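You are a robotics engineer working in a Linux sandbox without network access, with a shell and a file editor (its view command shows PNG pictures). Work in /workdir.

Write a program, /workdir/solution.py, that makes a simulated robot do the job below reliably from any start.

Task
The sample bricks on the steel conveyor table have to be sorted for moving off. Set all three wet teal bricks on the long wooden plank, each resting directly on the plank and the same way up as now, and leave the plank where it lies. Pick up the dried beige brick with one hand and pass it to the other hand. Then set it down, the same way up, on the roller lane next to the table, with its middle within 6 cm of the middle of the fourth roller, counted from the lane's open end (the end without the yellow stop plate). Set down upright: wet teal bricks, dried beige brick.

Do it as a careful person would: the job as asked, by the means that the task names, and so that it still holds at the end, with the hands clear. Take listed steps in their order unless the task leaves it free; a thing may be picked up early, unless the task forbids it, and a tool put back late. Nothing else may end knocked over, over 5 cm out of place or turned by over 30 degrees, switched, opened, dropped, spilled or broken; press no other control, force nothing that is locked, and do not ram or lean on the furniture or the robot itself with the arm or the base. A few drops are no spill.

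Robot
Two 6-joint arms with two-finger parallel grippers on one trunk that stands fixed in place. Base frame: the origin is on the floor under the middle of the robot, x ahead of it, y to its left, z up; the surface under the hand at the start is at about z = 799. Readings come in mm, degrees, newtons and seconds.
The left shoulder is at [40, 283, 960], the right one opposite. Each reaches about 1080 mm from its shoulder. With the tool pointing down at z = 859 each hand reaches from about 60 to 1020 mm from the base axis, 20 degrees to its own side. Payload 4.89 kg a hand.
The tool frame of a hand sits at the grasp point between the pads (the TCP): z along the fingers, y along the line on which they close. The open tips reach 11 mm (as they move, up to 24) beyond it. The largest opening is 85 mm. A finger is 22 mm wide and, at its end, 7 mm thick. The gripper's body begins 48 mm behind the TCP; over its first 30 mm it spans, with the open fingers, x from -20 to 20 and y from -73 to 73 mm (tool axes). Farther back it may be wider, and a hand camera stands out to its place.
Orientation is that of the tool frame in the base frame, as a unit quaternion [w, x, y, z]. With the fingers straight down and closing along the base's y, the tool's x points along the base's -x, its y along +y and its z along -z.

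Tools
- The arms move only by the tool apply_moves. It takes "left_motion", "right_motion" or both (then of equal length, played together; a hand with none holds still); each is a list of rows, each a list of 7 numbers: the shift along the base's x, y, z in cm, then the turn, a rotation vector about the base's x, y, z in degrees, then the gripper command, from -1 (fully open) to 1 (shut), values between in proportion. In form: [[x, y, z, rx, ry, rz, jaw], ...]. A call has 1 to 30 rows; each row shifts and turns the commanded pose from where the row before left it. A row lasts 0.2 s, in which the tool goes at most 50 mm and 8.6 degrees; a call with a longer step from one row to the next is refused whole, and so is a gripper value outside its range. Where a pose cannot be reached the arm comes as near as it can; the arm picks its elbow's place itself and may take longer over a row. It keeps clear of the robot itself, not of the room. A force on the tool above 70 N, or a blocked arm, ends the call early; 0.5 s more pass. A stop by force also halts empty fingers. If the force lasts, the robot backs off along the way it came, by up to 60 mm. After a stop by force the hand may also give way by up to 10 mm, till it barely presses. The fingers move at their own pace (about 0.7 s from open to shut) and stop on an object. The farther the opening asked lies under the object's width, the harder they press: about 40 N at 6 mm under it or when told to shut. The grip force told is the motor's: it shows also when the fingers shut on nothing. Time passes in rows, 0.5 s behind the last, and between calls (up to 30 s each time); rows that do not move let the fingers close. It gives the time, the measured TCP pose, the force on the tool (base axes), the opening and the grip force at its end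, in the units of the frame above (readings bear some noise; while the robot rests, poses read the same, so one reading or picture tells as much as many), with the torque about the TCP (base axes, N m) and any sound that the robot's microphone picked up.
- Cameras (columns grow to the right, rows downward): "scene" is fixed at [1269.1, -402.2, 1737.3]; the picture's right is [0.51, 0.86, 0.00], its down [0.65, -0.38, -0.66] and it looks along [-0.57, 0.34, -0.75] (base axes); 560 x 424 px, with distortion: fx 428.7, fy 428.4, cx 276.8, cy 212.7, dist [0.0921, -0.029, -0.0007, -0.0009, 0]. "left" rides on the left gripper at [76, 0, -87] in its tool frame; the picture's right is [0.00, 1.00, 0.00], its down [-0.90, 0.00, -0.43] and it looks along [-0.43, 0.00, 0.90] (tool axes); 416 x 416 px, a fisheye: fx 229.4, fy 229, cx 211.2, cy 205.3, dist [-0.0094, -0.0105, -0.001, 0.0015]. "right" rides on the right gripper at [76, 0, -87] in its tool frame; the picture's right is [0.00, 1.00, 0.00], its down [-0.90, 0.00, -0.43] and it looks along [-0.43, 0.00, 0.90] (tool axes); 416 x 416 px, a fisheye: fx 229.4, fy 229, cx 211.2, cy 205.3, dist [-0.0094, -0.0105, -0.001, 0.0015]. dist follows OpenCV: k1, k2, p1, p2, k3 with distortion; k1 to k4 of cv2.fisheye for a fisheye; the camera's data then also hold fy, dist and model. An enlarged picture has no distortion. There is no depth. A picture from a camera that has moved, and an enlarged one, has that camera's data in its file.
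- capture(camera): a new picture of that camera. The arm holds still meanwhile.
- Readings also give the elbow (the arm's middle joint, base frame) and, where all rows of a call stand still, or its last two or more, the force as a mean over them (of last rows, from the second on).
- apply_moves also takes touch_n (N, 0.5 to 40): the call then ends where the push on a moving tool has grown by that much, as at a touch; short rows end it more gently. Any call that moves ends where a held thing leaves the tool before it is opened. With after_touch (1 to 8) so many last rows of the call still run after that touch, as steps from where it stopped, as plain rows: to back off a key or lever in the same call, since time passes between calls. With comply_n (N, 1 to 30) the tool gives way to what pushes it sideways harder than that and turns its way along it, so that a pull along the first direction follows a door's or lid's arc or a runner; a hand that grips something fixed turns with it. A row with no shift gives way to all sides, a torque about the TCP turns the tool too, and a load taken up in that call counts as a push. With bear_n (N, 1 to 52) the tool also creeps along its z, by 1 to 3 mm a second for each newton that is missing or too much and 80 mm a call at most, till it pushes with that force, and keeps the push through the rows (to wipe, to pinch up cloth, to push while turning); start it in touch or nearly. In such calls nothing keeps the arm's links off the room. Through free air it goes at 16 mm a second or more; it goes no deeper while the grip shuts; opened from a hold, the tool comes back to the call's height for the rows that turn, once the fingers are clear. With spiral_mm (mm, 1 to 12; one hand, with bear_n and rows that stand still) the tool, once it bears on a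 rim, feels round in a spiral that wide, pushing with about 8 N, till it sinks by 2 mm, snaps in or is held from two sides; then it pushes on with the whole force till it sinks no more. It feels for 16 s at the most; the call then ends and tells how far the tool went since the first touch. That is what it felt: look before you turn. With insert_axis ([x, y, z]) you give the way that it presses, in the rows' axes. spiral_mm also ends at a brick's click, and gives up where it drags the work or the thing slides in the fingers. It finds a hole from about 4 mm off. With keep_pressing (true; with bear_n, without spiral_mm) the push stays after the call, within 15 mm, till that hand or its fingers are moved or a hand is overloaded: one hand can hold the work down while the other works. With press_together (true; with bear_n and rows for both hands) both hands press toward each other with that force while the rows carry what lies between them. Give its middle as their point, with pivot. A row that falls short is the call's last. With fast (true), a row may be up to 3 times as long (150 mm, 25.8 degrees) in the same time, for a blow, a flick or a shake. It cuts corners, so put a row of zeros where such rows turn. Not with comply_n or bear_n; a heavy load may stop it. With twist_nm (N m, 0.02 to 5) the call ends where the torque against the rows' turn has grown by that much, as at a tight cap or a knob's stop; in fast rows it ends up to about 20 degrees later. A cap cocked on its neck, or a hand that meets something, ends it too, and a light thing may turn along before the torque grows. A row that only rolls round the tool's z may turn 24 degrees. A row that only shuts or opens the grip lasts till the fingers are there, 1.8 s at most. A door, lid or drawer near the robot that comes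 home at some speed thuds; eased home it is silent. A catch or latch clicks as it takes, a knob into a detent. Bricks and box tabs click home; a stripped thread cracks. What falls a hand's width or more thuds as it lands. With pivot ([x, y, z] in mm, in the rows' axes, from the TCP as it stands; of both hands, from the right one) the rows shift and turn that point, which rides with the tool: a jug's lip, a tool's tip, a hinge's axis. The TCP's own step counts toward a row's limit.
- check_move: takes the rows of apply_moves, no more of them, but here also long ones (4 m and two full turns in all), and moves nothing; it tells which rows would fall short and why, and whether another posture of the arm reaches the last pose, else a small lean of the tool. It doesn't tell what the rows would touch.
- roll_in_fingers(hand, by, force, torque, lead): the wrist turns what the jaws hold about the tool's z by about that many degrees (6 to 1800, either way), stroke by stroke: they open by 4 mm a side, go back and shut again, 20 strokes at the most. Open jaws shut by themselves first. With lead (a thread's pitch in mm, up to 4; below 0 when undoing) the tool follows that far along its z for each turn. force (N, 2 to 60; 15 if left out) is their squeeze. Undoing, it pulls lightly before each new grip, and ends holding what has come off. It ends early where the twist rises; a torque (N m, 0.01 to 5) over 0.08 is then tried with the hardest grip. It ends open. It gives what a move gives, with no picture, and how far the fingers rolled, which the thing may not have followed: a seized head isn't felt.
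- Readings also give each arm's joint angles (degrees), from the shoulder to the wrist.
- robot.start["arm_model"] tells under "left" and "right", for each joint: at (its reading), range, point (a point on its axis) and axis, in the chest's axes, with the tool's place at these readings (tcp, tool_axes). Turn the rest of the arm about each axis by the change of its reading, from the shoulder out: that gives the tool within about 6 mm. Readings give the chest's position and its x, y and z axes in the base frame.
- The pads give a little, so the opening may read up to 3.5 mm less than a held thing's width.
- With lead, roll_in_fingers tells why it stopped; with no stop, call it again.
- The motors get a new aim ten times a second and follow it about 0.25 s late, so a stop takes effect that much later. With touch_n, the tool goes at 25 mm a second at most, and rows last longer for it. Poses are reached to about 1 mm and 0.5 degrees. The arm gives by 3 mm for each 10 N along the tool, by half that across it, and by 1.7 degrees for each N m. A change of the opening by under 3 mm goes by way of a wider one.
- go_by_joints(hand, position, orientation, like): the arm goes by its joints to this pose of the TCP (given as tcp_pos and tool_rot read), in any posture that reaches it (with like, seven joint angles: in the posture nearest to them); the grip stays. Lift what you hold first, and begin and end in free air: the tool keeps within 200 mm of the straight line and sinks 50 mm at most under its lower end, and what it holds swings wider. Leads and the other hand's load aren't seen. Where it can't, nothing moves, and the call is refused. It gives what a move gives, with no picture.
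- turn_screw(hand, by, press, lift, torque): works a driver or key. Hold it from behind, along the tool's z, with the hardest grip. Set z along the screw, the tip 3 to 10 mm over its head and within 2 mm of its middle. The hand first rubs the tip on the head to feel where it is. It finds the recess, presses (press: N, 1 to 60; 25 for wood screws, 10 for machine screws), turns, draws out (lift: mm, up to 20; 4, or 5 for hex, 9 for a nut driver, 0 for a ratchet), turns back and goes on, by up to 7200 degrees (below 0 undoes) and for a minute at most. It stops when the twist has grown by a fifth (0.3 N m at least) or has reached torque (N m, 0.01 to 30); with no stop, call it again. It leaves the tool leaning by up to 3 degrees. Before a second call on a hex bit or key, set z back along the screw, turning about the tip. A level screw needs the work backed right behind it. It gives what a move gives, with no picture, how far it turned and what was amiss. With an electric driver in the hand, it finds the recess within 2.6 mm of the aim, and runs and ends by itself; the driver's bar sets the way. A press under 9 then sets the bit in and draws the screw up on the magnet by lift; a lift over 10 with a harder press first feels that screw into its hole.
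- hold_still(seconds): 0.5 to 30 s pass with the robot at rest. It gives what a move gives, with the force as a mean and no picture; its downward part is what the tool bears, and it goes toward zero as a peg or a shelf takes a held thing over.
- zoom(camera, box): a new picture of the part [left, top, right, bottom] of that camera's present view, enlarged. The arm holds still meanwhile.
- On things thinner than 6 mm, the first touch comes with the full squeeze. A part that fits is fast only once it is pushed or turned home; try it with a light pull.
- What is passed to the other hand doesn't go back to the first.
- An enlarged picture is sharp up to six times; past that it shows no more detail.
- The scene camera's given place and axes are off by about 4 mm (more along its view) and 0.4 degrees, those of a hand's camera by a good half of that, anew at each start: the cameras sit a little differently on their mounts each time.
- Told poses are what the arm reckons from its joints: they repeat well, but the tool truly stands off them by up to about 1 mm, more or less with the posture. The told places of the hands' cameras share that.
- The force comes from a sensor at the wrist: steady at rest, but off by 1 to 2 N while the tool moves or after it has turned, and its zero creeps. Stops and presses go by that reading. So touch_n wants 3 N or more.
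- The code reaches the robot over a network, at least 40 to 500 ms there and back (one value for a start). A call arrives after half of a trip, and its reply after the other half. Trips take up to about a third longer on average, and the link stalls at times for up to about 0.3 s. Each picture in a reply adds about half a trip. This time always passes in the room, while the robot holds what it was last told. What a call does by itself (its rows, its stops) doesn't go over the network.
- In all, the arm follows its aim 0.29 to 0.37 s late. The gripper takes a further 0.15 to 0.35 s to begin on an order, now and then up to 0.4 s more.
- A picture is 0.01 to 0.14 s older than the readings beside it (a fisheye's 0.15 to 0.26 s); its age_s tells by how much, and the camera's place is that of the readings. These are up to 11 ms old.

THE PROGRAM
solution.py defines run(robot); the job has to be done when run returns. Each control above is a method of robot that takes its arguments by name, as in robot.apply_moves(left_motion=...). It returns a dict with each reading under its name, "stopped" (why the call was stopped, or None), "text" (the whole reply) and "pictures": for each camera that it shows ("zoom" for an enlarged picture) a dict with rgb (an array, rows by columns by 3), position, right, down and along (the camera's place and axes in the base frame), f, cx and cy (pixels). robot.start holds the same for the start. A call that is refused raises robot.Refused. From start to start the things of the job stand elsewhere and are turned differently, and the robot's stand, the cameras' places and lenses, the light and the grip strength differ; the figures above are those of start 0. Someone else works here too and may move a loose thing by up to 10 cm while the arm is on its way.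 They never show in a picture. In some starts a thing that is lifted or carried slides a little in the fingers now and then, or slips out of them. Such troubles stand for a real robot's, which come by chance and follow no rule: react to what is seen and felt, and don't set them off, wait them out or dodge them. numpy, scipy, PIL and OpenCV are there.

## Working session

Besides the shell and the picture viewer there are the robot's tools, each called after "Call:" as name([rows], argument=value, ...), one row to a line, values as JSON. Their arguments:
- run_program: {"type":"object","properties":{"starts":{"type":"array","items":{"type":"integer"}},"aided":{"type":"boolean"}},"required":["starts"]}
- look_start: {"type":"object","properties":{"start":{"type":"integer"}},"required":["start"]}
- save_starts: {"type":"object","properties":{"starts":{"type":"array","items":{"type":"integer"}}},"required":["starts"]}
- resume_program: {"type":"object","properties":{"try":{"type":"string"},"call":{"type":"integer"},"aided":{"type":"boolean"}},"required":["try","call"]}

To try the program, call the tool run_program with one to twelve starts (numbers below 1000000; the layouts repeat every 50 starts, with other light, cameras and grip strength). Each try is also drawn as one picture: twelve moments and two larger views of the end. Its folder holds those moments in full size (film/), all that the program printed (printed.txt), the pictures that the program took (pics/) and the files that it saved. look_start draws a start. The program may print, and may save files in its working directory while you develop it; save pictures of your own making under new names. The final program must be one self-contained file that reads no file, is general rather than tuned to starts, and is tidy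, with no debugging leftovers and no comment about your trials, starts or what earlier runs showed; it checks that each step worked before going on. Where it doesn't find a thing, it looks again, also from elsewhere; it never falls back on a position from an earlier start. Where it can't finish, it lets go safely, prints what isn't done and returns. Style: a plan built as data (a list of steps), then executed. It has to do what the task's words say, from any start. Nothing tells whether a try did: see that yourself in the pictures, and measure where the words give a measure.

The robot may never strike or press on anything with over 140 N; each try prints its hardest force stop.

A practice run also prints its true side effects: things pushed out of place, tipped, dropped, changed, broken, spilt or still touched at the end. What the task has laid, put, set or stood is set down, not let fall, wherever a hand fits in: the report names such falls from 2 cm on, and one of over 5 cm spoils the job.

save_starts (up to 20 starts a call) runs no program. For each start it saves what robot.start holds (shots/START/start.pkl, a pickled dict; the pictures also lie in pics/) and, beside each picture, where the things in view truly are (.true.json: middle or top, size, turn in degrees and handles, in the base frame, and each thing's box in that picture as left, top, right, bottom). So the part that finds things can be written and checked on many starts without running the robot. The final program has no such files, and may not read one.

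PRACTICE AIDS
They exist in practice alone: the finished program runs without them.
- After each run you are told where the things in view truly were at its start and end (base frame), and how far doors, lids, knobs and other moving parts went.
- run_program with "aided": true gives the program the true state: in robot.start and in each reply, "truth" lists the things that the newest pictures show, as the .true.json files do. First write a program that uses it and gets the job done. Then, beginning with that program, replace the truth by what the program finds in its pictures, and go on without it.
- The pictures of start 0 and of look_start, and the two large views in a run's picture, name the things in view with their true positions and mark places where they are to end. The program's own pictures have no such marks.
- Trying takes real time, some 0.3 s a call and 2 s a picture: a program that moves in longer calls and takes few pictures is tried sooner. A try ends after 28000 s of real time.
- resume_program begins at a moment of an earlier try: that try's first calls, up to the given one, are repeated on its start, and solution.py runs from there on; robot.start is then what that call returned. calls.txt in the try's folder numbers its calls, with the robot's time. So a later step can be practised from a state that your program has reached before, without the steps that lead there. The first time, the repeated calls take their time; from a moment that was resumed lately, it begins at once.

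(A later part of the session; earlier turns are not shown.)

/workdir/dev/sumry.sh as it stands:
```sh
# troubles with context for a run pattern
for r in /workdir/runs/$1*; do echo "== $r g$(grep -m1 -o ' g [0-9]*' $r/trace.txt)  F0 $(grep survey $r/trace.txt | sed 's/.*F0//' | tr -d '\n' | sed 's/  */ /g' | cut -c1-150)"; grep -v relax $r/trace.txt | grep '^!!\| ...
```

Call:
run_program(starts=[57,50,54,59,62,63,64,65,66,67], aided=true)

```text
start 57: the program ran to its end; ended at 442 s after 199 calls; force stops 0; side effects: none; picture: runs/015_start57/film.png
truly, at the start (base frame, mm): wet brick middle [614.0, 381.0, 860.0], turned -146.0 degrees; wooden plank middle [880.0, 353.0, 811.0], turned 0.0 degrees; wet brick middle [621.0, -67.0, 860.0], turned 14.0 degrees; wet brick middle [655.0, 131.0, 860.0], turned 160.0 degrees; dried brick middle [658.0, 643.0, 856.0], turned 155.0 degrees; roller lane top [620.0, -380.0, 800.0], turned -90.0 degrees; fourth lane roller middle [657.0, -380.0, 780.0], turned to 0.0 degrees (shut 0.0, open 360.0); third lane roller middle [613.0, -380.0, 780.0], turned to 0.0 degrees (shut 0.0, open 360.0); fifth lane roller middle [701.0, -380.0, 780.0], turned to 0.0 degrees (shut 0.0, open 360.0); second lane roller middle [569.0, -380.0, 780.0], turned to 0.0 degrees (shut 0.0, open 360.0); sixth lane roller middle [745.0, -380.0, 780.0], turned to 0.0 degrees (shut 0.0, open 360.0); first lane roller middle [525.0, -380.0, 780.0], turned to 0.0 degrees (shut 0.0, open 360.0); seventh lane roller middle [789.0, -380.0, 780.0], turned to 0.0 degrees (shut 0.0, open 360.0); eighth lane roller middle [833.0, -380.0, 780.0], turned to 0.0 degrees (shut 0.0, open 360.0); ninth lane roller middle [877.0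, -380.0, 780.0], turned to 0.0 degrees (shut 0.0, open 360.0); tenth lane roller middle [921.0, -380.0, 780.0], turned to 0.0 degrees (shut 0.0, open 360.0)
truly, at the end (base frame, mm): wet brick middle [856.0, 324.0, 882.0], turned -180.0 degrees; wooden plank middle [880.0, 353.0, 811.0], turned 0.0 degrees; wet brick middle [856.0, 56.0, 882.0], turned 0.0 degrees; wet brick middle [851.0, 188.0, 882.0], turned 180.0 degrees; dried brick middle [659.0, -382.0, 856.0], turned -1.0 degrees; first lane roller middle [525.0, -380.0, 780.0], turned to 0.0 degrees (shut 0.0, open 360.0)
truly, parts that move: fourth lane roller turns from 0 (shut) to 360 (open) degrees: 0 at the start, 0 to 0 on the way, 0 at the end; third lane roller turns from 0 (shut) to 360 (open) degrees: 0 at the start, 0 to 0 on the way, 0 at the end; fifth lane roller turns from 0 (shut) to 360 (open) degrees: 0 at the start, 0 to 0 on the way, 0 at the end; second lane roller turns from 0 (shut) to 360 (open) degrees: 0 at the start, 0 to 0 on the way, 0 at the end; sixth lane roller turns from 0 (shut) to 360 (open) degrees: 0 at the start, 0 to 0 on the way, 0 at the end; first lane roller turns from 0 (shut) to 360 (open) degrees: 0 at the start, 0 to 0 on the way, 0 at the end; seventh lane roller turns from 0 (shut) to 360 (open) degrees: 0 at the start, 0 to 0 on the way, 0 at the end; eighth lane roller turns from 0 (shut) to 360 (open) degrees: 0 at the start, 0 to 0 on the way, 0 at the end
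While trying to set the third wet brick on the plank: stopped in row 15 (left hand): the held thing left the tool; the commanded p

start 50: the program ran to its end; ended at 1145 s after 545 calls; force stops 0; side effects: none; picture: runs/015_start50/film.png
truly, at the start (base frame, mm): wet brick middle [581.0, 338.0, 860.0], turned -167.0 degrees; wooden plank middle [889.0, 250.0, 811.0], turned 0.0 degrees; wet brick middle [630.0, -90.0, 860.0], turned -177.0 degrees; wet brick middle [537.0, 87.0, 860.0], turned -27.0 degrees; dried brick middle [528.0, 605.0, 856.0], turned 77.0 degrees; roller lane top [520.0, -380.0, 800.0], turned -90.0 degrees; third lane roller middle [513.0, -380.0, 780.0], turned to 0.0 degrees (shut 0.0, open 360.0); second lane roller middle [469.0, -380.0, 780.0], turned to 0.0 degrees (shut 0.0, open 360.0); fourth lane roller middle [557.0, -380.0, 780.0], turned to 0.0 degrees (shut 0.0, open 360.0); first lane roller middle [425.0, -380.0, 780.0], turned to 0.0 degrees (shut 0.0, open 360.0); fifth lane roller middle [601.0, -380.0, 780.0], turned to 0.0 degrees (shut 0.0, open 360.0); sixth lane roller middle [645.0, -380.0, 780.0], turned to 0.0 degrees (shut 0.0, open 360.0); seventh lane roller middle [689.0, -380.0, 780.0], turned to 0.0 degrees (shut 0.0, open 360.0)
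truly, at the end (base frame, mm): wet brick middle [854.0, 312.0, 882.0], turned 180.0 degrees; wooden plank middle [890.0, 250.0, 811.0], turned 0.0 degrees; wet brick middle [834.0, -49.0, 882.0], turned 180.0 degrees; wet brick middle [850.0, 143.0, 882.0], turned 0.0 degrees; dried brick middle [524.0, 520.0, 856.0], turned 75.0 degrees; roller lane top [520.0, -380.0, 800.0], turned -90.0 degrees; first lane roller middle [425.0, -380.0, 780.0], turned to 0.0 degrees (shut 0.0, open 360.0); second lane roller middle [469.0, -380.0, 780.0], turned to 0.0 degrees (shut 0.0, open 360.0); third lane roller middle [513.0, -380.0, 780.0], turned to 0.0 degrees (shut 0.0, open 360.0)
truly, parts that move: third lane roller turns from 0 (shut) to 360 (open) degrees: 0 at the start, 0 to 0 on the way, 0 at the end; second lane roller turns from 0 (shut) to 360 (open) degrees: 0 at the start, 0 to 0 on the way, 0 at the end; fourth lane roller turns from 0 (shut) to 360 (open) degrees: 0 at the start, 0 to 0 on the way, 0 at the end; first lane roller turns from 0 (shut) to 360 (open) degrees: 0 at the start, 0 to 0 on the way, 0 at the end; fifth lane roller turns from 0 (shut) to 360 (open) degrees: 0 at the start, 0 to 0 on the way, 0 at the end; sixth lane roller turns from 0 (shut) to 360 (open) degrees: 0 at the start, 0 to 0 on the way, 0 at the end; seventh lane roller turns from 0 (shut) to 360 (open) degrees: 0 at the start, 0 to 0 on the way, 0 at the end; speed dial turns from -60 (shut) to 60 (open) degrees: 0 at the start, 0 to 0 on the way, 0 at the end
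l; the commanded p
While trying to set the third wet brick on the plank: stopped in row 11 (left hand): the held thing left the tool; the commanded p
While trying to pick up the dried brick: stopped in row 25 (left hand): the held thing left the tool; the commanded pose is now th
While trying to pick up the dried brick: stopped in row 26 (left hand): the held thing left the tool; the commanded pose is now th
While trying to pick up the dried brick: stopped in row 24 (left hand): the held thing left the tool; the commanded pose is now th
While trying to pick up the dried brick: stopped in row 20 (left hand): the held thing left the tool; the commanded pose is now th
While trying to pick up the dried brick: stopped in row 24 (left hand): the held thing left the tool; the commanded pose is now th
While trying to pick up the dried brick: stopped in row 24 (left hand): the held thing left the tool; the commanded pose is now th
While trying to pick up the dried brick: stopped in row 25 (left hand): the held thing left the tool; the commanded pose is now th
While trying to pick up the dried brick: stopped in row 27 (left hand): the held thing left the tool; the commanded pose is now th
While trying to pick up the dried brick: stopped in row 25 (left hand): the held thing left the tool; the commanded pose is now th
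While trying to pick up the dried brick: stopped in row 24 (left hand): the held thing left the tool; the commanded pose is now th
While trying to pick up the dried brick: stopped in row 24 (left hand): the held thing left the tool; the commanded pose is now th
While trying to pick up the dried brick: stopped in row 23 (left hand): the held thing left the tool; the commanded pose is now th
While trying to pick up the dried brick: stopped in row 20 (left hand): the held thing left the tool; the commanded pose is now th
While trying to pick up the dried brick: stopped in row 26 (left hand): the held thing left the tool; the commanded pose is now th
While trying to pick up the dried brick: stopped in row 24 (left hand): the held thing left the tool; the commanded pose is now th
While trying to pick up the dried brick: stopped in row 21 (left hand): the held thing left the tool; the commanded pose is now th
While trying to pick up the dried brick: stopped in row 24 (left hand): the held thing left the tool; the commanded pose is now th
Not done: pick up the dried brick; pass the dried brick to the other hand; set the dried brick on the lane's fourth roller

start 54: the program ran to its end; ended at 326 s after 175 calls; force stops 1, the hardest at 70 N; side effects: none; picture: runs/015_start54/film.png
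truly, at the start (base frame, mm): wet brick middle [574.0, 579.0, 860.0], turned -180.0 degrees; wooden plank middle [830.0, 438.0, 811.0], turned 0.0 degrees; wet brick middle [553.0, -41.0, 860.0], turned 109.0 degrees; wet brick middle [570.0, 308.0, 860.0], turned 0.0 degrees; dried brick middle [550.0, 763.0, 856.0], turned 161.0 degrees; roller lane top [570.0, -380.0, 800.0], turned -90.0 degrees; second lane roller middle [519.0, -380.0, 780.0], turned to 0.0 degrees (shut 0.0, open 360.0); first lane roller middle [475.0, -380.0, 780.0], turned to 0.0 degrees (shut 0.0, open 360.0); third lane roller middle [563.0, -380.0, 780.0], turned to 0.0 degrees (shut 0.0, open 360.0); fourth lane roller middle [607.0, -380.0, 780.0], turned to 0.0 degrees (shut 0.0, open 360.0); fifth lane roller middle [651.0, -380.0, 780.0], turned to 0.0 degrees (shut 0.0, open 360.0); sixth lane roller middle [695.0, -380.0, 780.0], turned to 0.0 degrees (shut 0.0, open 360.0); seventh lane roller middle [739.0, -380.0, 780.0], turned to 0.0 degrees (shut 0.0, open 360.0); eighth lane roller middle [783.0, -380.0, 780.0], turned to 0.0 degrees (shut 0.0, open 360.0)
truly, at the end (base frame, mm): wet brick middle [812.0, 579.0, 882.0], turned 180.0 degrees; wooden plank middle [831.0, 438.0, 811.0], turned 0.0 degrees; wet brick middle [809.0, 143.0, 882.0], turned 179.0 degrees; wet brick middle [810.0, 308.0, 882.0], turned -1.0 degrees; dried brick middle [612.0, -379.0, 856.0], turned 0.0 degrees; first lane roller middle [475.0, -380.0, 780.0], turned to 0.2 degrees (shut 0.0, open 360.0); second lane roller middle [519.0, -380.0, 780.0], turned to 0.2 degrees (shut 0.0, open 360.0)
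truly, parts that move: second lane roller turns from 0 (shut) to 360 (open) degrees: 0 at the start, 0 to 0.2 on the way, 0.2 at the end; first lane roller turns from 0 (shut) to 360 (open) degrees: 0 at the start, 0 to 0.2 on the way, 0.2 at the end; third lane roller turns from 0 (shut) to 360 (open) degrees: 0 at the start, 0 to 0.2 on the way, 0.2 at the end; fourth lane roller turns from 0 (shut) to 360 (open) degrees: 0 at the start, 0 to 0.2 on the way, 0.2 at the end; fifth lane roller turns from 0 (shut) to 360 (open) degrees: 0 at the start, 0 to 0.2 on the way, 0.2 at the end; sixth lane roller turns from 0 (shut) to 360 (open) degrees: 0 at the start, 0 to 0.2 on the way, 0.2 at the end; seventh lane roller turns from 0 (shut) to 360 (open) degrees: 0 at the start, 0 to 0.2 on the way, 0.2 at the end; eighth lane roller turns from 0 (shut) to 360 (open) degrees: 0 at the start, 0 to 0.2 on the way, 0.2 at the end

start 59: the program ran to its end; ended at 380 s after 183 calls; force stops 0; side effects: none; picture: runs/015_start59/film.png
truly, at the start (base frame, mm): wet brick middle [721.0, 218.0, 860.0], turned -178.0 degrees; wooden plank middle [988.0, 300.0, 811.0], turned 0.0 degrees; wet brick middle [728.0, -10.0, 860.0], turned 0.0 degrees; wet brick middle [693.0, 92.0, 860.0], turned 177.0 degrees; dried brick middle [763.0, 596.0, 856.0], turned 159.0 degrees; roller lane top [620.0, -330.0, 800.0], turned -90.0 degrees; second lane roller middle [569.0, -330.0, 780.0], turned to 0.0 degrees (shut 0.0, open 360.0); first lane roller middle [525.0, -330.0, 780.0], turned to 0.0 degrees (shut 0.0, open 360.0); third lane roller middle [613.0, -330.0, 780.0], turned to 0.0 degrees (shut 0.0, open 360.0); fourth lane roller middle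 [657.0, -330.0, 780.0], turned to 0.0 degrees (shut 0.0, open 360.0); fifth lane roller middle [701.0, -330.0, 780.0], turned to 0.0 degrees (shut 0.0, open 360.0); sixth lane roller middle [745.0, -330.0, 780.0], turned to 0.0 degrees (shut 0.0, open 360.0); seventh lane roller middle [789.0, -330.0, 780.0], turned to 0.0 degrees (shut 0.0, open 360.0)
truly, at the end (base frame, mm): wet brick middle [960.0, 378.0, 882.0], turned -179.0 degrees; wooden plank middle [989.0, 300.0, 811.0], turned 0.0 degrees; wet brick middle [966.0, 252.0, 882.0], turned 0.0 degrees; wet brick middle [951.0, 116.0, 882.0], turned 179.0 degrees; dried brick middle [665.0, -328.0, 856.0], turned 0.0 degrees
truly, parts that move: second lane roller turns from 0 (shut) to 360 (open) degrees: 0 at the start, 0 to 0 on the way, -0 at the end; first lane roller turns from 0 (shut) to 360 (open) degrees: 0 at the start, 0 to 0 on the way, -0 at the end; third lane roller turns from 0 (shut) to 360 (open) degrees: 0 at the start, 0 to 0 on the way, -0 at the end; fourth lane roller turns from 0 (shut) to 360 (open) degrees: 0 at the start, 0 to 0 on the way, -0 at the end; fifth lane roller turns from 0 (shut) to 360 (open) degrees: 0 at the start, 0 to 0 on the way, -0 at the end; sixth lane roller turns from 0 (shut) to 360 (open) degrees: 0 at the start, 0 to 0 on the way, -0 at the end; seventh lane roller turns from 0 (shut) to 360 (open) degrees: 0 at the start, 0 to 0 on the way, -0 at the end; start button slides from 0 (shut) to 5 (open) mm: -0 at the start, -0 to -0 on the way, -0 at the end

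start 62: the program ran to its end; ended at 320 s after 168 calls; force stops 0; side effects: none; picture: runs/015_start62/film.png
truly, at the start (base frame, mm): wet brick middle [548.0, 416.0, 860.0], turned -156.0 degrees; wooden plank middle [830.0, 397.0, 811.0], turned 0.0 degrees; wet brick middle [613.0, 13.0, 860.0], turned -60.0 degrees; wet brick middle [588.0, 240.0, 860.0], turned 1.0 degrees; dried brick middle [614.0, 579.0, 856.0], turned -180.0 degrees; roller lane top [570.0, -330.0, 800.0], turned -90.0 degrees; second lane roller middle [519.0, -330.0, 780.0], turned to 0.0 degrees (shut 0.0, open 360.0); third lane roller middle [563.0, -330.0, 780.0], turned to 0.0 degrees (shut 0.0, open 360.0); first lane roller middle [475.0, -330.0, 780.0], turned to 0.0 degrees (shut 0.0, open 360.0); fourth lane roller middle [607.0, -330.0, 780.0], turned to 0.0 degrees (shut 0.0, open 360.0); fifth lane roller middle [651.0, -330.0, 780.0], turned to 0.0 degrees (shut 0.0, open 360.0); sixth lane roller middle [695.0, -330.0, 780.0], turned to 0.0 degrees (shut 0.0, open 360.0); seventh lane roller middle [739.0, -330.0, 780.0], turned to 0.0 degrees (shut 0.0, open 360.0)
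truly, at the end (base frame, mm): wet brick middle [799.0, 373.0, 882.0], turned 180.0 degrees; wooden plank middle [830.0, 397.0, 811.0], turned 0.0 degrees; wet brick middle [811.0, 96.0, 882.0], turned 0.0 degrees; wet brick middle [814.0, 236.0, 882.0], turned 0.0 degrees; dried brick middle [613.0, -328.0, 856.0], turned 0.0 degrees; first lane roller middle [475.0, -330.0, 780.0], turned to 0.7 degrees (shut 0.0, open 360.0)
truly, parts that move: second lane roller turns from 0 (shut) to 360 (open) degrees: 0 at the start, 0 to 0.7 on the way, 0.7 at the end; third lane roller turns from 0 (shut) to 360 (open) degrees: 0 at the start, 0 to 0.7 on the way, 0.7 at the end; first lane roller turns from 0 (shut) to 360 (open) degrees: 0 at the start, 0 to 0.7 on the way, 0.7 at the end; fourth lane roller turns from 0 (shut) to 360 (open) degrees: 0 at the start, 0 to 0.7 on the way, 0.7 at the end; fifth lane roller turns from 0 (shut) to 360 (open) degrees: 0 at the start, 0 to 0.7 on the way, 0.7 at the end; sixth lane roller turns from 0 (shut) to 360 (open) degrees: 0 at the start, 0 to 0.7 on the way, 0.7 at the end; seventh lane roller turns from 0 (shut) to 360 (open) degrees: 0 at the start, 0 to 0.7 on the way, 0.7 at the end; speed dial turns from -60 (shut) to 60 (open) degrees: 0 at the start, 0 to 0 on the way, 0 at the end

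start 63: the program ran to its end; ended at 307 s after 165 calls; force stops 0; side effects: none; picture: runs/015_start63/film.png
truly, at the start (base frame, mm): wet brick middle [641.0, 312.0, 860.0], turned 31.0 degrees; wooden plank middle [880.0, 261.0, 811.0], turned 0.0 degrees; wet brick middle [604.0, 24.0, 860.0], turned -5.0 degrees; wet brick middle [620.0, 131.0, 860.0], turned 0.0 degrees; dried brick middle [596.0, 528.0, 856.0], turned -33.0 degrees; roller lane top [620.0, -330.0, 800.0], turned -90.0 degrees; fourth lane roller middle [657.0, -330.0, 780.0], turned to 0.0 degrees (shut 0.0, open 360.0); third lane roller middle [613.0, -330.0, 780.0], turned to 0.0 degrees (shut 0.0, open 360.0); fifth lane roller middle [701.0, -330.0, 780.0], turned to 0.0 degrees (shut 0.0, open 360.0); second lane roller middle [569.0, -330.0, 780.0], turned to 0.0 degrees (shut 0.0, open 360.0); sixth lane roller middle [745.0, -330.0, 780.0], turned to 0.0 degrees (shut 0.0, open 360.0); first lane roller middle [525.0, -330.0, 780.0], turned to 0.0 degrees (shut 0.0, open 360.0); seventh lane roller middle [789.0, -330.0, 780.0], turned to 0.0 degrees (shut 0.0, open 360.0); eighth lane roller middle [833.0, -330.0, 780.0], turned to 0.0 degrees (shut 0.0, open 360.0); ninth lane roller middle [877.0, -330.0, 780.0], turned to 0.0 degrees (shut 0.0, open 360.0); tenth lane roller middle [921.0, -330.0, 780.0], turned to 0.0 degrees (shut 0.0, open 360.0)
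truly, at the end (base frame, mm): wet brick middle [858.0, 291.0, 882.0], turned 0.0 degrees; wooden plank middle [881.0, 261.0, 811.0], turned 0.0 degrees; wet brick middle [854.0, 0.0, 882.0], turned -1.0 degrees; wet brick middle [864.0, 128.0, 882.0], turned -1.0 degrees; dried brick middle [662.0, -331.0, 856.0], turned 180.0 degrees
truly, parts that move: fourth lane roller turns from 0 (shut) to 360 (open) degrees: 0 at the start, 0 to 0 on the way, 0 at the end; third lane roller turns from 0 (shut) to 360 (open) degrees: 0 at the start, 0 to 0 on the way, 0 at the end; fifth lane roller turns from 0 (shut) to 360 (open) degrees: 0 at the start, 0 to 0 on the way, 0 at the end; second lane roller turns from 0 (shut) to 360 (open) degrees: 0 at the start, 0 to 0 on the way, 0 at the end; sixth lane roller turns from 0 (shut) to 360 (open) degrees: 0 at the start, 0 to 0 on the way, 0 at the end; first lane roller turns from 0 (shut) to 360 (open) degrees: 0 at the start, 0 to 0 on the way, 0 at the end; seventh lane roller turns from 0 (shut) to 360 (open) degrees: 0 at the start, 0 to 0 on the way, 0 at the end; eighth lane roller turns from 0 (shut) to 360 (open) degrees: 0 at the start, 0 to 0 on the way, 0 at the end

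start 64: the program ran to its end; ended at 323 s after 174 calls; force stops 0; side effects: none; picture: runs/015_start64/film.png
truly, at the start (base frame, mm): wet brick middle [551.0, 561.0, 860.0], turned -142.0 degrees; wooden plank middle [795.0, 380.0, 811.0], turned -178.0 degrees; wet brick middle [578.0, 143.0, 860.0], turned 91.0 degrees; wet brick middle [559.0, 364.0, 860.0], turned 177.0 degrees; dried brick middle [525.0, 835.0, 856.0], turned 162.0 degrees; roller lane top [520.0, -330.0, 800.0], turned -90.0 degrees; third lane roller middle [513.0, -330.0, 780.0], turned to 0.0 degrees (shut 0.0, open 360.0); fourth lane roller middle [557.0, -330.0, 780.0], turned to 0.0 degrees (shut 0.0, open 360.0); second lane roller middle [469.0, -330.0, 780.0], turned to 0.0 degrees (shut 0.0, open 360.0); fifth lane roller middle [601.0, -330.0, 780.0], turned to 0.0 degrees (shut 0.0, open 360.0); first lane roller middle [425.0, -330.0, 780.0], turned to 0.0 degrees (shut 0.0, open 360.0); sixth lane roller middle [645.0, -330.0, 780.0], turned to 0.0 degrees (shut 0.0, open 360.0); seventh lane roller middle [689.0, -330.0, 780.0], turned to 0.0 degrees (shut 0.0, open 360.0); eighth lane roller middle [733.0, -330.0, 780.0], turned to 0.0 degrees (shut 0.0, open 360.0); ninth lane roller middle [777.0, -330.0, 780.0], turned to 0.0 degrees (shut 0.0, open 360.0); tenth lane roller middle [821.0, -330.0, 780.0], turned to 0.0 degrees (shut 0.0, open 360.0)
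truly, at the end (base frame, mm): wet brick middle [767.0, 513.0, 882.0], turned -178.0 degrees; wooden plank middle [796.0, 380.0, 811.0], turned -178.0 degrees; wet brick middle [775.0, 236.0, 882.0], turned -179.0 degrees; wet brick middle [774.0, 379.0, 882.0], turned -179.0 degrees; dried brick middle [565.0, -328.0, 856.0], turned 0.0 degrees; first lane roller middle [425.0, -330.0, 780.0], turned to 0.3 degrees (shut 0.0, open 360.0); second lane roller middle [469.0, -330.0, 780.0], turned to 0.3 degrees (shut 0.0, open 360.0)
truly, parts that move: third lane roller turns from 0 (shut) to 360 (open) degrees: 0 at the start, 0 to 0.3 on the way, 0.3 at the end; fourth lane roller turns from 0 (shut) to 360 (open) degrees: 0 at the start, 0 to 0.3 on the way, 0.3 at the end; second lane roller turns from 0 (shut) to 360 (open) degrees: 0 at the start, 0 to 0.3 on the way, 0.3 at the end; fifth lane roller turns from 0 (shut) to 360 (open) degrees: 0 at the start, 0 to 0.3 on the way, 0.3 at the end; first lane roller turns from 0 (shut) to 360 (open) degrees: 0 at the start, 0 to 0.3 on the way, 0.3 at the end; sixth lane roller turns from 0 (shut) to 360 (open) degrees: 0 at the start, 0 to 0.3 on the way, 0.3 at the end; seventh lane roller turns from 0 (shut) to 360 (open) degrees: 0 at the start, 0 to 0.3 on the way, 0.3 at the end; eighth lane roller turns from 0 (shut) to 360 (open) degrees: 0 at the start, 0 to 0.3 on the way, 0.3 at the end

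start 65: the program ran to its end; ended at 414 s after 226 calls; force stops 1, the hardest at 70 N; side effects: none; picture: runs/015_start65/film.png
truly, at the start (base frame, mm): wet brick middle [593.0, 281.0, 860.0], turned 5.0 degrees; wooden plank middle [880.0, 268.0, 811.0], turned 0.0 degrees; wet brick middle [642.0, -59.0, 860.0], turned -174.0 degrees; wet brick middle [621.0, 109.0, 860.0], turned 158.0 degrees; dried brick middle [715.0, 561.0, 856.0], turned 95.0 degrees; roller lane top [620.0, -330.0, 800.0], turned -90.0 degrees; second lane roller middle [569.0, -330.0, 780.0], turned to 0.0 degrees (shut 0.0, open 360.0); third lane roller middle [613.0, -330.0, 780.0], turned to 0.0 degrees (shut 0.0, open 360.0); first lane roller middle [525.0, -330.0, 780.0], turned to 0.0 degrees (shut 0.0, open 360.0); fourth lane roller middle [657.0, -330.0, 780.0], turned to 0.0 degrees (shut 0.0, open 360.0); fifth lane roller middle [701.0, -330.0, 780.0], turned to 0.0 degrees (shut 0.0, open 360.0); sixth lane roller middle [745.0, -330.0, 780.0], turned to 0.0 degrees (shut 0.0, open 360.0); seventh lane roller middle [789.0, -330.0, 780.0], turned to 0.0 degrees (shut 0.0, open 360.0); eighth lane roller middle [833.0, -330.0, 780.0], turned to 0.0 degrees (shut 0.0, open 360.0)
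truly, at the end (base frame, mm): wet brick middle [865.0, 273.0, 882.0], turned 0.0 degrees; wooden plank middle [880.0, 268.0, 811.0], turned 0.0 degrees; wet brick middle [856.0, -35.0, 882.0], turned 180.0 degrees; wet brick middle [861.0, 135.0, 882.0], turned 179.0 degrees; dried brick middle [667.0, -328.0, 856.0], turned 0.0 degrees
truly, parts that move: second lane roller turns from 0 (shut) to 360 (open) degrees: 0 at the start, 0 to 1.1 on the way, 1.1 at the end; third lane roller turns from 0 (shut) to 360 (open) degrees: 0 at the start, 0 to 1.1 on the way, 1.1 at the end; first lane roller turns from 0 (shut) to 360 (open) degrees: 0 at the start, 0 to 1.1 on the way, 1.1 at the end; fourth lane roller turns from 0 (shut) to 360 (open) degrees: 0 at the start, 0 to 1.1 on the way, 1.1 at the end; fifth lane roller turns from 0 (shut) to 360 (open) degrees: 0 at the start, 0 to 1.1 on the way, 1.1 at the end; sixth lane roller turns from 0 (shut) to 360 (open) degrees: 0 at the start, 0 to 1.1 on the way, 1.1 at the end; seventh lane roller turns from 0 (shut) to 360 (open) degrees: 0 at the start, 0 to 1.1 on the way, 1.1 at the end; eighth lane roller turns from 0 (shut) to 360 (open) degrees: 0 at the start, 0 to 1.1 on the way, 1.1 at the end
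While trying to set the first wet brick on the plank: the brick has slid to the finger tips and needs a new grip
While trying to set the second wet brick on the plank: stopped in row 14 (left hand): the held thing left the tool; the commanded

start 66: the program ran to its end; ended at 504 s after 267 calls; force stops 1, the hardest at 70 N; side effects: none; picture: runs/015_start66/film.png
truly, at the start (base frame, mm): wet brick middle [570.0, 359.0, 860.0], turned 0.0 degrees; wooden plank middle [836.0, 336.0, 811.0], turned 3.0 degrees; wet brick middle [553.0, -98.0, 860.0], turned 12.0 degrees; wet brick middle [502.0, 78.0, 860.0], turned -26.0 degrees; dried brick middle [533.0, 560.0, 856.0], turned 13.0 degrees; roller lane top [520.0, -380.0, 800.0], turned -90.0 degrees; fifth lane roller middle [601.0, -380.0, 780.0], turned to 0.0 degrees (shut 0.0, open 360.0); fourth lane roller middle [557.0, -380.0, 780.0], turned to 0.0 degrees (shut 0.0, open 360.0); sixth lane roller middle [645.0, -380.0, 780.0], turned to 0.0 degrees (shut 0.0, open 360.0); third lane roller middle [513.0, -380.0, 780.0], turned to 0.0 degrees (shut 0.0, open 360.0); seventh lane roller middle [689.0, -380.0, 780.0], turned to 0.0 degrees (shut 0.0, open 360.0); second lane roller middle [469.0, -380.0, 780.0], turned to 0.0 degrees (shut 0.0, open 360.0); eighth lane roller middle [733.0, -380.0, 780.0], turned to 0.0 degrees (shut 0.0, open 360.0); first lane roller middle [425.0, -380.0, 780.0], turned to 0.0 degrees (shut 0.0, open 360.0); ninth lane roller middle [777.0, -380.0, 780.0], turned to 0.0 degrees (shut 0.0, open 360.0); tenth lane roller middle [821.0, -380.0, 780.0], turned to 0.0 degrees (shut 0.0, open 360.0)
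truly, at the end (base frame, mm): wet brick middle [827.0, 379.0, 882.0], turned 3.0 degrees; wooden plank middle [836.0, 336.0, 811.0], turned 3.0 degrees; wet brick middle [839.0, 32.0, 882.0], turned 3.0 degrees; wet brick middle [838.0, 159.0, 882.0], turned 2.0 degrees; dried brick middle [568.0, -384.0, 856.0], turned -180.0 degrees; first lane roller middle [425.0, -380.0, 780.0], turned to 0.6 degrees (shut 0.0, open 360.0); second lane roller middle [469.0, -380.0, 780.0], turned to 0.6 degrees (shut 0.0, open 360.0); third lane roller middle [513.0, -380.0, 780.0], turned to 0.6 degrees (shut 0.0, open 360.0)
truly, parts that move: fifth lane roller turns from 0 (shut) to 360 (open) degrees: 0 at the start, 0 to 0.6 on the way, 0.6 at the end; fourth lane roller turns from 0 (shut) to 360 (open) degrees: 0 at the start, 0 to 0.6 on the way, 0.6 at the end; sixth lane roller turns from 0 (shut) to 360 (open) degrees: 0 at the start, 0 to 0.6 on the way, 0.6 at the end; third lane roller turns from 0 (shut) to 360 (open) degrees: 0 at the start, 0 to 0.6 on the way, 0.6 at the end; seventh lane roller turns from 0 (shut) to 360 (open) degrees: 0 at the start, 0 to 0.6 on the way, 0.6 at the end; second lane roller turns from 0 (shut) to 360 (open) degrees: 0 at the start, 0 to 0.6 on the way, 0.6 at the end; eighth lane roller turns from 0 (shut) to 360 (open) degrees: 0 at the start, 0 to 0.6 on the way, 0.6 at the end; first lane roller turns from 0 (shut) to 360 (open) degrees: 0 at the start, 0 to 0.6 on the way, 0.6 at the end
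While trying to pass the dried brick to the other hand: the brick has slid to the finger tips and needs a new grip
While trying to set the dried brick on the lane's fourth roller: the brick has slid to the finger tips and needs a new grip

start 67: the program ran to its end; ended at 406 s after 168 calls; force stops 0; side effects: none; picture: runs/015_start67/film.png
truly, at the start (base frame, mm): wet brick middle [515.0, 287.0, 860.0], turned 167.0 degrees; wooden plank middle [780.0, 217.0, 811.0], turned 0.0 degrees; wet brick middle [520.0, -93.0, 860.0], turned 0.0 degrees; wet brick middle [508.0, 33.0, 860.0], turned -5.0 degrees; dried brick middle [566.0, 599.0, 856.0], turned -76.0 degrees; roller lane top [520.0, -330.0, 800.0], turned -90.0 degrees; third lane roller middle [513.0, -330.0, 780.0], turned to 0.0 degrees (shut 0.0, open 360.0); second lane roller middle [469.0, -330.0, 780.0], turned to 0.0 degrees (shut 0.0, open 360.0); fourth lane roller middle [557.0, -330.0, 780.0], turned to 0.0 degrees (shut 0.0, open 360.0); first lane roller middle [425.0, -330.0, 780.0], turned to 0.0 degrees (shut 0.0, open 360.0); fifth lane roller middle [601.0, -330.0, 780.0], turned to 0.0 degrees (shut 0.0, open 360.0); sixth lane roller middle [645.0, -330.0, 780.0], turned to 0.0 degrees (shut 0.0, open 360.0); seventh lane roller middle [689.0, -330.0, 780.0], turned to 0.0 degrees (shut 0.0, open 360.0); eighth lane roller middle [733.0, -330.0, 780.0], turned to 0.0 degrees (shut 0.0, open 360.0); ninth lane roller middle [777.0, -330.0, 780.0], turned to 0.0 degrees (shut 0.0, open 360.0)
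truly, at the end (base frame, mm): wet brick middle [757.0, 318.0, 882.0], turned 180.0 degrees; wooden plank middle [781.0, 217.0, 811.0], turned 0.0 degrees; wet brick middle [759.0, -59.0, 882.0], turned 0.0 degrees; wet brick middle [759.0, 146.0, 882.0], turned 0.0 degrees; dried brick middle [558.0, -329.0, 856.0], turned -180.0 degrees; first lane roller middle [425.0, -330.0, 780.0], turned to 0.0 degrees (shut 0.0, open 360.0); second lane roller middle [469.0, -330.0, 780.0], turned to 0.0 degrees (shut 0.0, open 360.0)
truly, parts that move: third lane roller turns from 0 (shut) to 360 (open) degrees: 0 at the start, 0 to 0 on the way, 0 at the end; second lane roller turns from 0 (shut) to 360 (open) degrees: 0 at the start, 0 to 0 on the way, 0 at the end; fourth lane roller turns from 0 (shut) to 360 (open) degrees: 0 at the start, 0 to 0 on the way, 0 at the end; first lane roller turns from 0 (shut) to 360 (open) degrees: 0 at the start, 0 to 0 on the way, 0 at the end; fifth lane roller turns from 0 (shut) to 360 (open) degrees: 0 at the start, 0 to 0 on the way, 0 at the end; sixth lane roller turns from 0 (shut) to 360 (open) degrees: 0 at the start, 0 to 0 on the way, 0 at the end; seventh lane roller turns from 0 (shut) to 360 (open) degrees: 0 at the start, 0 to 0 on the way, 0 at the end; eighth lane roller turns from 0 (shut) to 360 (open) degrees: 0 at the start, 0 to 0 on the way, 0 at the end
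```

```bash
cd /workdir; sh dev/sumry.sh 015 4; echo; grep -v relax runs/015_start50/trace.txt | cut -c1-170 | grep -v survey | sed 's/STOP stopped in/STOP/; s/(left hand).*//; s/While trying to//' | head -75
```

```text
== /workdir/runs/015_start50 g g 21  F0  [-1 0 -3] [ 0 0 -1] [-1 0 -2] [1 0 0] [-2 0 -3] [0 1 0] [-2 0 -2] [ 0 0 -1] [-1 0 -2] [ 0 1 -1] [-1 0 -2] [ 1 1 -1] [-1 0 -2] [1 1 0] [-1 0 -3] [0 1 
   grip left [199.  95.   0.] KEPT true [210.1 129.3  11.1]
164 load_wet l [662  -3 957  21  -1 -15] F [-3  0  1] w 37.2 g 2 | [571 -37 860] y-159 t0 in [-119    2  -68] STOP stopped in row 5 (left hand): the held thing left the tool; the commanded p
!! While trying to set the third wet brick on the plank: stopped in row 5 (left hand): the held thing left the tool; the commanded pose is now the measured one
210 load_wet l [748 -21 956   6   0 -16] F [-2  0  1] w 28.8 g 2 | [651 -32 860] y-172 t0 in [-120    1  -66] STOP stopped in row 19 (left hand): the held thing left the tool; the commanded 
== /workdir/runs/015_start54 g g 33  F0  [ 1 -1 1] [0 0 0] [2 0 0] [0 0 0] [ 2 -1 1] [1 0 0] [ 3 -2 1] [1 0 0] [ 1 -1 1] [0 0 0]
289 carry r [ 611 -298  997    0    0    0] F [  0   0 -30] w 71.2 g 32 | [ 611 -298  944] y0 t25 in [  0   0 -53] STOP stopped in row 19 (right hand): the force on the tool passed its limit
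== /workdir/runs/015_start57 g g 44  F0  [ 2 -8 -2] [0 0 1] [ 3 -10 -3] [0 1 1] [ 2 -5 -2] [0 0 0] [ 2 -6 -2] [0 0 0] [ 2 -5 -2] [0 1 0] [ 3 -11 -1] [1 7 0]
174 load_wet l [676  17 955  32   0 -14] F [ 1 -1 -1] w 0.0 g 32 | [588 -43 860] y29 t0 in [-127   -5  -66] STOP stopped in row 15 (left hand): the held thing left the tool; the commanded po
!! While trying to set the third wet brick on the plank: stopped in row 15 (left hand): the held thing left the tool; the commanded pose is now the measured one
== /workdir/runs/015_start59 g g 43  F0  [0 5 3] [0 1 0] [1 4 3] [0 0 0] [1 5 3] [0 0 0] [1 5 3] [0 1 0] [0 7 2] [-4 -1 -2]
== /workdir/runs/015_start62 g g 43  F0  [-2 2 2] [0 0 0] [-2 2 2] [0 0 0] [0 1 1] [0 0 0] [-2 5 3] [0 0 0] [0 1 2] [-1 4 1]
== /workdir/runs/015_start63 g g 28  F0  [ 0 -2 -2] [0 0 0] [ 0 -1 -1] [-1 1 0] [ 0 -2 -4] [0 0 0] [ 1 -2 -2] [ 0 1 -1] [ 0 -3 -4] [-1 2 -4]
== /workdir/runs/015_start64 g g 29  F0  [-8 -5 2] [0 0 0] [-8 -5 2] [0 0 0] [-4 -3 2] [ 1 -1 0] [-17 -8 6] [0 0 0] [-10 -3 4] [1 2 0]
== /workdir/runs/015_start65 g g 42  F0  [-4 -3 2] [0 1 0] [-5 -3 1] [0 0 0] [-4 -2 1] [0 0 0] [-6 -5 2] [0 1 0] [-6 -4 1] [1 0 0] [-4 -3 2] [0 0 0] [-10 -7 4] [ 2 -2 -5]
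!! While trying to set the first wet brick on the plank: the brick has slid to the finger tips and needs a new grip
140 load_wet l [673  85 948 -22   0 -15] F [ 1  0 -1] w 0.0 g 35 | [611 111 860] y157 t0 in [-87   0 -68] STOP stopped in row 14 (left hand): the held thing left the tool; the commanded pose
!! While trying to set the second wet brick on the plank: stopped in row 14 (left hand): the held thing left the tool; the commanded pose is now the measured one
373 carry r [ 592 -130 1000    0    0    0] F [  3  -2 -36] w 71.4 g 42 | [ 592 -129  953] y0 t26 in [  0   1 -47] STOP stopped in row 8 (right hand): the force on the tool passed its limit 
== /workdir/runs/015_start66 g g 42  F0  [-1 -2 1] [0 0 0] [-1 -2 0] [0 0 0] [-1 -2 1] [0 0 0] [-1 -2 0] [0 0 0] [ 0 -1 0] [0 0 0] [ 0 -2 1] [ 1 1 -4] [-1 -2 1] [ 1 -2 0]
!! While trying to pass the dried brick to the other hand: the brick has slid to the finger tips and needs a new grip
376 carry r [537 -30 979  24   0   0] F [  0  -1 -34] w 71.2 g 42 | [538 -30 928] y-156 t26 in [  1   0 -51] STOP stopped in row 13 (right hand): the force on the tool passed its limit at 70
!! While trying to set the dried brick on the lane's fourth roller: the brick has slid to the finger tips and needs a new grip
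== /workdir/runs/015_start67 g g 35  F0  [ 1 0 -1] [0 0 0] [ 2 0 -1] [0 0 0] [ 2 0 -1] [0 0 0] [1 0 0] [0 0 0] [ 2 -1 -1] [-5 -2 2]

   plan ['c438 y339 13>62 n3 o66 l12', 'c519 y87 -27>-104 n3 o66 l12', 'c986 y-90 3>-280 n8 o72 l26']
35 close_on l [665 357 894  13   0   0] F [ 2 -4  0] w 76.0 g 21 | [581 338 860] y-167 t0 in [-86   0 -34] 
39 load_wet l [634 352 946  13   0 -13] F [ -4  -2 -25] w 76.0 g 21 | [561 335 889] y-167 t14 in [-86   0 -38] 
41 load_wet l [643 311 947  -1   0 -15] F [  1  -2 -21] w 76.0 g 20 | [568 312 889] y179 t14 in [-87   0 -37] 
   grip left [214.1  96.9   0.3]  true [214.   98.    0.7]
49 load_wet l [893 313 976   0   0 -25] F [ -5   0 -24] w 76.0 g 21 | [822 312 898] y-180 t19 in [-97  -1 -41] 
53 load_wet l [951 312 936   0   0 -13] F [-18   0   3] w 76.0 g 20 | [854 312 882] y180 t0 in [-107    0  -31] 
   plan ['c518 y86 -27>-106 n3 o66 l12', 'c1002 y-91 3>-281 n8 o72 l26']
93 close_on l [613  48 895 -27   0   0] F [-3  2  1] w 76.0 g 20 | [537  87 860] y-27 t0 in [-86   0 -35] 
97 load_wet l [587  62 945 -27   0 -13] F [ -4   2 -25] w 76.0 g 21 | [520  96 888] y-27 t14 in [-86   0 -38] 
100 load_wet l [610 143 948   0   0 -14] F [  0  -1 -22] w 76.0 g 21 | [535 143 888] y0 t14 in [-87   0 -40] 
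   grip left [216.3  96.4  -0.9]  true [214.  100.3   0.5]
108 load_wet l [897 143 976   0   0 -24] F [ -6   1 -26] w 76.0 g 21 | [820 143 891] y0 t15 in [-104    0  -47] 
112 load_wet l [956 142 939   0   0 -14] F [-6  0  6] w 76.0 g 21 | [850 143 882] y0 t0 in [-116    0  -30] 
   plan ['c1005 y-91 3>-282 n8 o72 l26']
152 close_on l [703 -86 895   3   0   0] F [0 0 0] w 76.0 g 21 | [630 -90 860] y-177 t0 in [-73   0 -35] 
156 load_wet l [673 -87 942   3   0 -13] F [ -4  -1 -26] w 76.0 g 20 | [610 -90 888] y-177 t13 in [-74   0 -38] 
161 load_wet l [637 -12 941  21   0 -14] F [ -6  -1 -26] w 76.0 g 20 | [563 -40 867] y-159 t3 in [-95   0 -52] 
   grip left [199.  95.   0.] KEPT true [210.1 129.3  11.1]
164 load_wet l [662  -3 957  21  -1 -15] F [-3  0  1] w 37.2 g 2 | [571 -37 860] y-159 t0 in [-119    2  -68] STOP row 5 
!!  set the third wet brick on the plank: stopped in row 5 
   plan ['c830 y-37 21>-281 n5 o72 l26']
202 close_on l [639 -11 895  21  -1   0] F [ 2 -4  0] w 76.0 g 21 | [571 -37 860] y-159 t0 in [-73   0 -35] 
205 load_wet l [611 -20 942  21   1 -13] F [ -3  -2 -26] w 76.0 g 21 | [553 -42 888] y-159 t14 in [-73   0 -38] 
210 load_wet l [748 -21 956   6   0 -16] F [-2  0  1] w 28.8 g 2 | [651 -32 860] y-172 t0 in [-120    1  -66] STOP row 19 
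!!  set the third wet brick on the plank: stopped in row 19 
   plan ['c766 y-32 8>-298 n3 o82 l28']
248 close_on l [712 -23 896   8   0   0] F [ 2 -2  3] w 76.0 g 21 | [651 -32 860] y-172 t0 in [-61   0 -35] 
252 load_wet l [682 -26 941   8   0 -14] F [ -3   1 -28] w 76.0 g 20 | [631 -32 886] y-172 t12 in [-63   1 -41] 
255 load_wet l [685 -47 938   0   0 -14] F [  0  -1 -24] w 76.0 g 21 | [633 -47 881] y-180 t10 in [-64   1 -43] 
   grip left [189.5 107.5   4. ]  true [188.3 106.8   3.8]
260 load_wet l [743 -49 969   0   0 -19] F [-2  0  2] w 22.4 g 2 | [667 -48 860] y-180 t0 in [-108    2  -78] STOP row 10 
!!  set the third wet brick on the plank: stopped in row 10 
   plan ['c671 y-48 0>-298 n3 o82 l28']
299 close_on l [728 -48 895   0  -1   0] F [ 2 -2  1] w 76.0 g 21 | [667 -48 860] y-180 t0 in [-61   0 -35] 
303 load_wet l [699 -46 942   0   0 -14] F [  0   2 -25] w 76.0 g 21 | [647 -46 886] y180 t12 in [-64   0 -42] 
305 load_wet l [701 -47 940   0   0 -14] F [  5   2 -21] w 76.0 g 21 | [648 -47 884] y180 t12 in [-65  -1 -41] 
   grip left [190.3 103.8   2.5]  true [190.  103.5   2. ]
310 load_wet l [770 -49 962   0  -1 -17] F [-1  0  0] w 51.7 g 2 | [682 -49 860] y180 t0 in [-114    2  -71] STOP row 11 
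!!  set the third wet brick on the plank: stopped in row 11 
   plan ['c656 y-50 -0>-298 n3 o82 l28']
349 close_on l [744 -50 896   0   0   0] F [ 2 -2  1] w 76.0 g 21 | [682 -49 860] y180 t0 in [-62   0 -36] 
353 load_wet l [714 -48 940   0   0 -14] F [ -3   0 -28] w 76.0 g 21 | [663 -47 885] y179 t12 in [-63   0 -41] 
354 load_wet l [716 -48 939   0   0 -14] F [  2   0 -24] w 76.0 g 21 | [664 -47 884] y179 t11 in [-64   0 -41] 
   grip left [189.5 104.4   2.8]  true [188.5 104.    2.9]
361 load_wet l [864 -49 964   0   0 -23] F [-10   0 -22] w 76.0 g 21 | [806 -49 882] y-180 t10 in [-86   0 -53] 
364 load_wet l [915 -49 945   0   0 -30] F [-9 -2  6] w 76.0 g 21 | [833 -49 882] y-180 t0 in [-102    0  -15] 
404 close_on l [ 533  624  894 -103    0  -26] F [-1  0  1] w 71.5 g 20 | [528 605 856] y77 t0 in [  0   0 -42] 
410 lift_dri l [ 530  608  947 -103    1   -5] F [1 0 0] w 11.2 g 2 | [528 599 856] y77 t0 in [  1  -1 -92] STOP row 25 
!!  pick up the dried brick: stopped in row 25 
450 close_on l [ 532  618  894 -103    0  -27] F [-3  2  2] w 71.3 g 21 | [528 599 856] y77 t0 in [  0   0 -43] 
456 lift_dri l [ 531  602  950 -102    1   -3] F [ 1 -1 -1] w 37.9 g 2 | [529 593 856] y77 t0 in [  4  -1 -95] STOP row 26 
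!!  pick up the dried brick: stopped in row 26 
496 close_on l [ 533  611  894 -103    0  -27] F [-4  3  0] w 71.5 g 21 | [529 593 856] y77 t0 in [  0   0 -42] 
501 lift_dri l [ 531  598  947 -103    1   -5] F [1 0 0] w 32.1 g 2 | [529 588 856] y77 t0 in [  1  -1 -92] STOP row 24 
!!  pick up the dried brick: stopped in row 24 
542 close_on l [ 533  606  893 -103    0  -27] F [-1  0  0] w 71.3 g 21 | [529 588 856] y77 t0 in [  0   0 -42] 
546 lift_dri l [ 532  597  947 -103    0  -10] F [ 1 -1 -1] w 22.4 g 0 | [529 586 856] y77 t0 in [ -4  -1 -91] STOP row 20 
!!  pick up the dried brick: stopped in row 20 
585 close_on l [ 533  604  894 -103    0  -27] F [-2 -1  0] w 71.3 g 20 | [529 586 856] y77 t0 in [  0   0 -43] 
590 lift_dri l [ 531  590  946 -103    0   -5] F [1 0 0] w 15.5 g 2 | [527 580 856] y77 t0 in [  2  -2 -91] STOP row 24 
!!  pick up the dried brick: stopped in row 24 
632 close_on l [ 531  599  894 -103    0  -27] F [-2  0  3] w 71.5 g 21 | [527 580 856] y77 t0 in [  0   0 -43] 
637 lift_dri l [ 530  585  947 -103    0   -5] F [1 0 0] w 24.8 g 2 | [526 574 856] y78 t0 in [  3  -2 -92] STOP row 24 
!!  pick up the dried brick: stopped in row 24 
676 close_on l [ 530  592  894 -103    0  -27] F [1 0 1] w 71.3 g 21 | [526 574 856] y78 t0 in [ -1   0 -42] 
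681 lift_dri l [ 529  578  948 -102    1   -5] F [ 2  0 -1] w 20.9 g 2 | [526 569 856] y78 t0 in [  1  -2 -92] STOP row 25 
!!  pick up the dried brick: stopped in row 25 
723 close_on l [ 530  588  893 -102    0  -27] F [-3  3  2] w 71.3 g 21 | [526 569 856] y78 t0 in [  0   0 -42] 
729 lift_dri l [ 527  571  953 -102    0   -2] F [1 0 0] w 41.2 g 2 | [524 564 856] y78 t0 in [  4  -2 -97] STOP row 27 
!!  pick up the dried brick: stopped in row 27 
769 close_on l [ 528  582  894 -103    0  -27] F [-5  1  0] w 71.3 g 21 | [524 564 856] y78 t0 in [  0   0 -42] 
775 lift_dri l [ 528  567  948 -102    1   -5] F [1 0 0] w 20.4 g 2 | [525 558 856] y78 t0 in [  2  -2 -93] STOP row 25 
!!  pick up the dried brick: stopped in row 25 
815 close_on l [ 529  576  894 -102    0  -27] F [0 0 1] w 71.3 g 21 | [525 558 856] y78 t0 in [  0   0 -42] 
```

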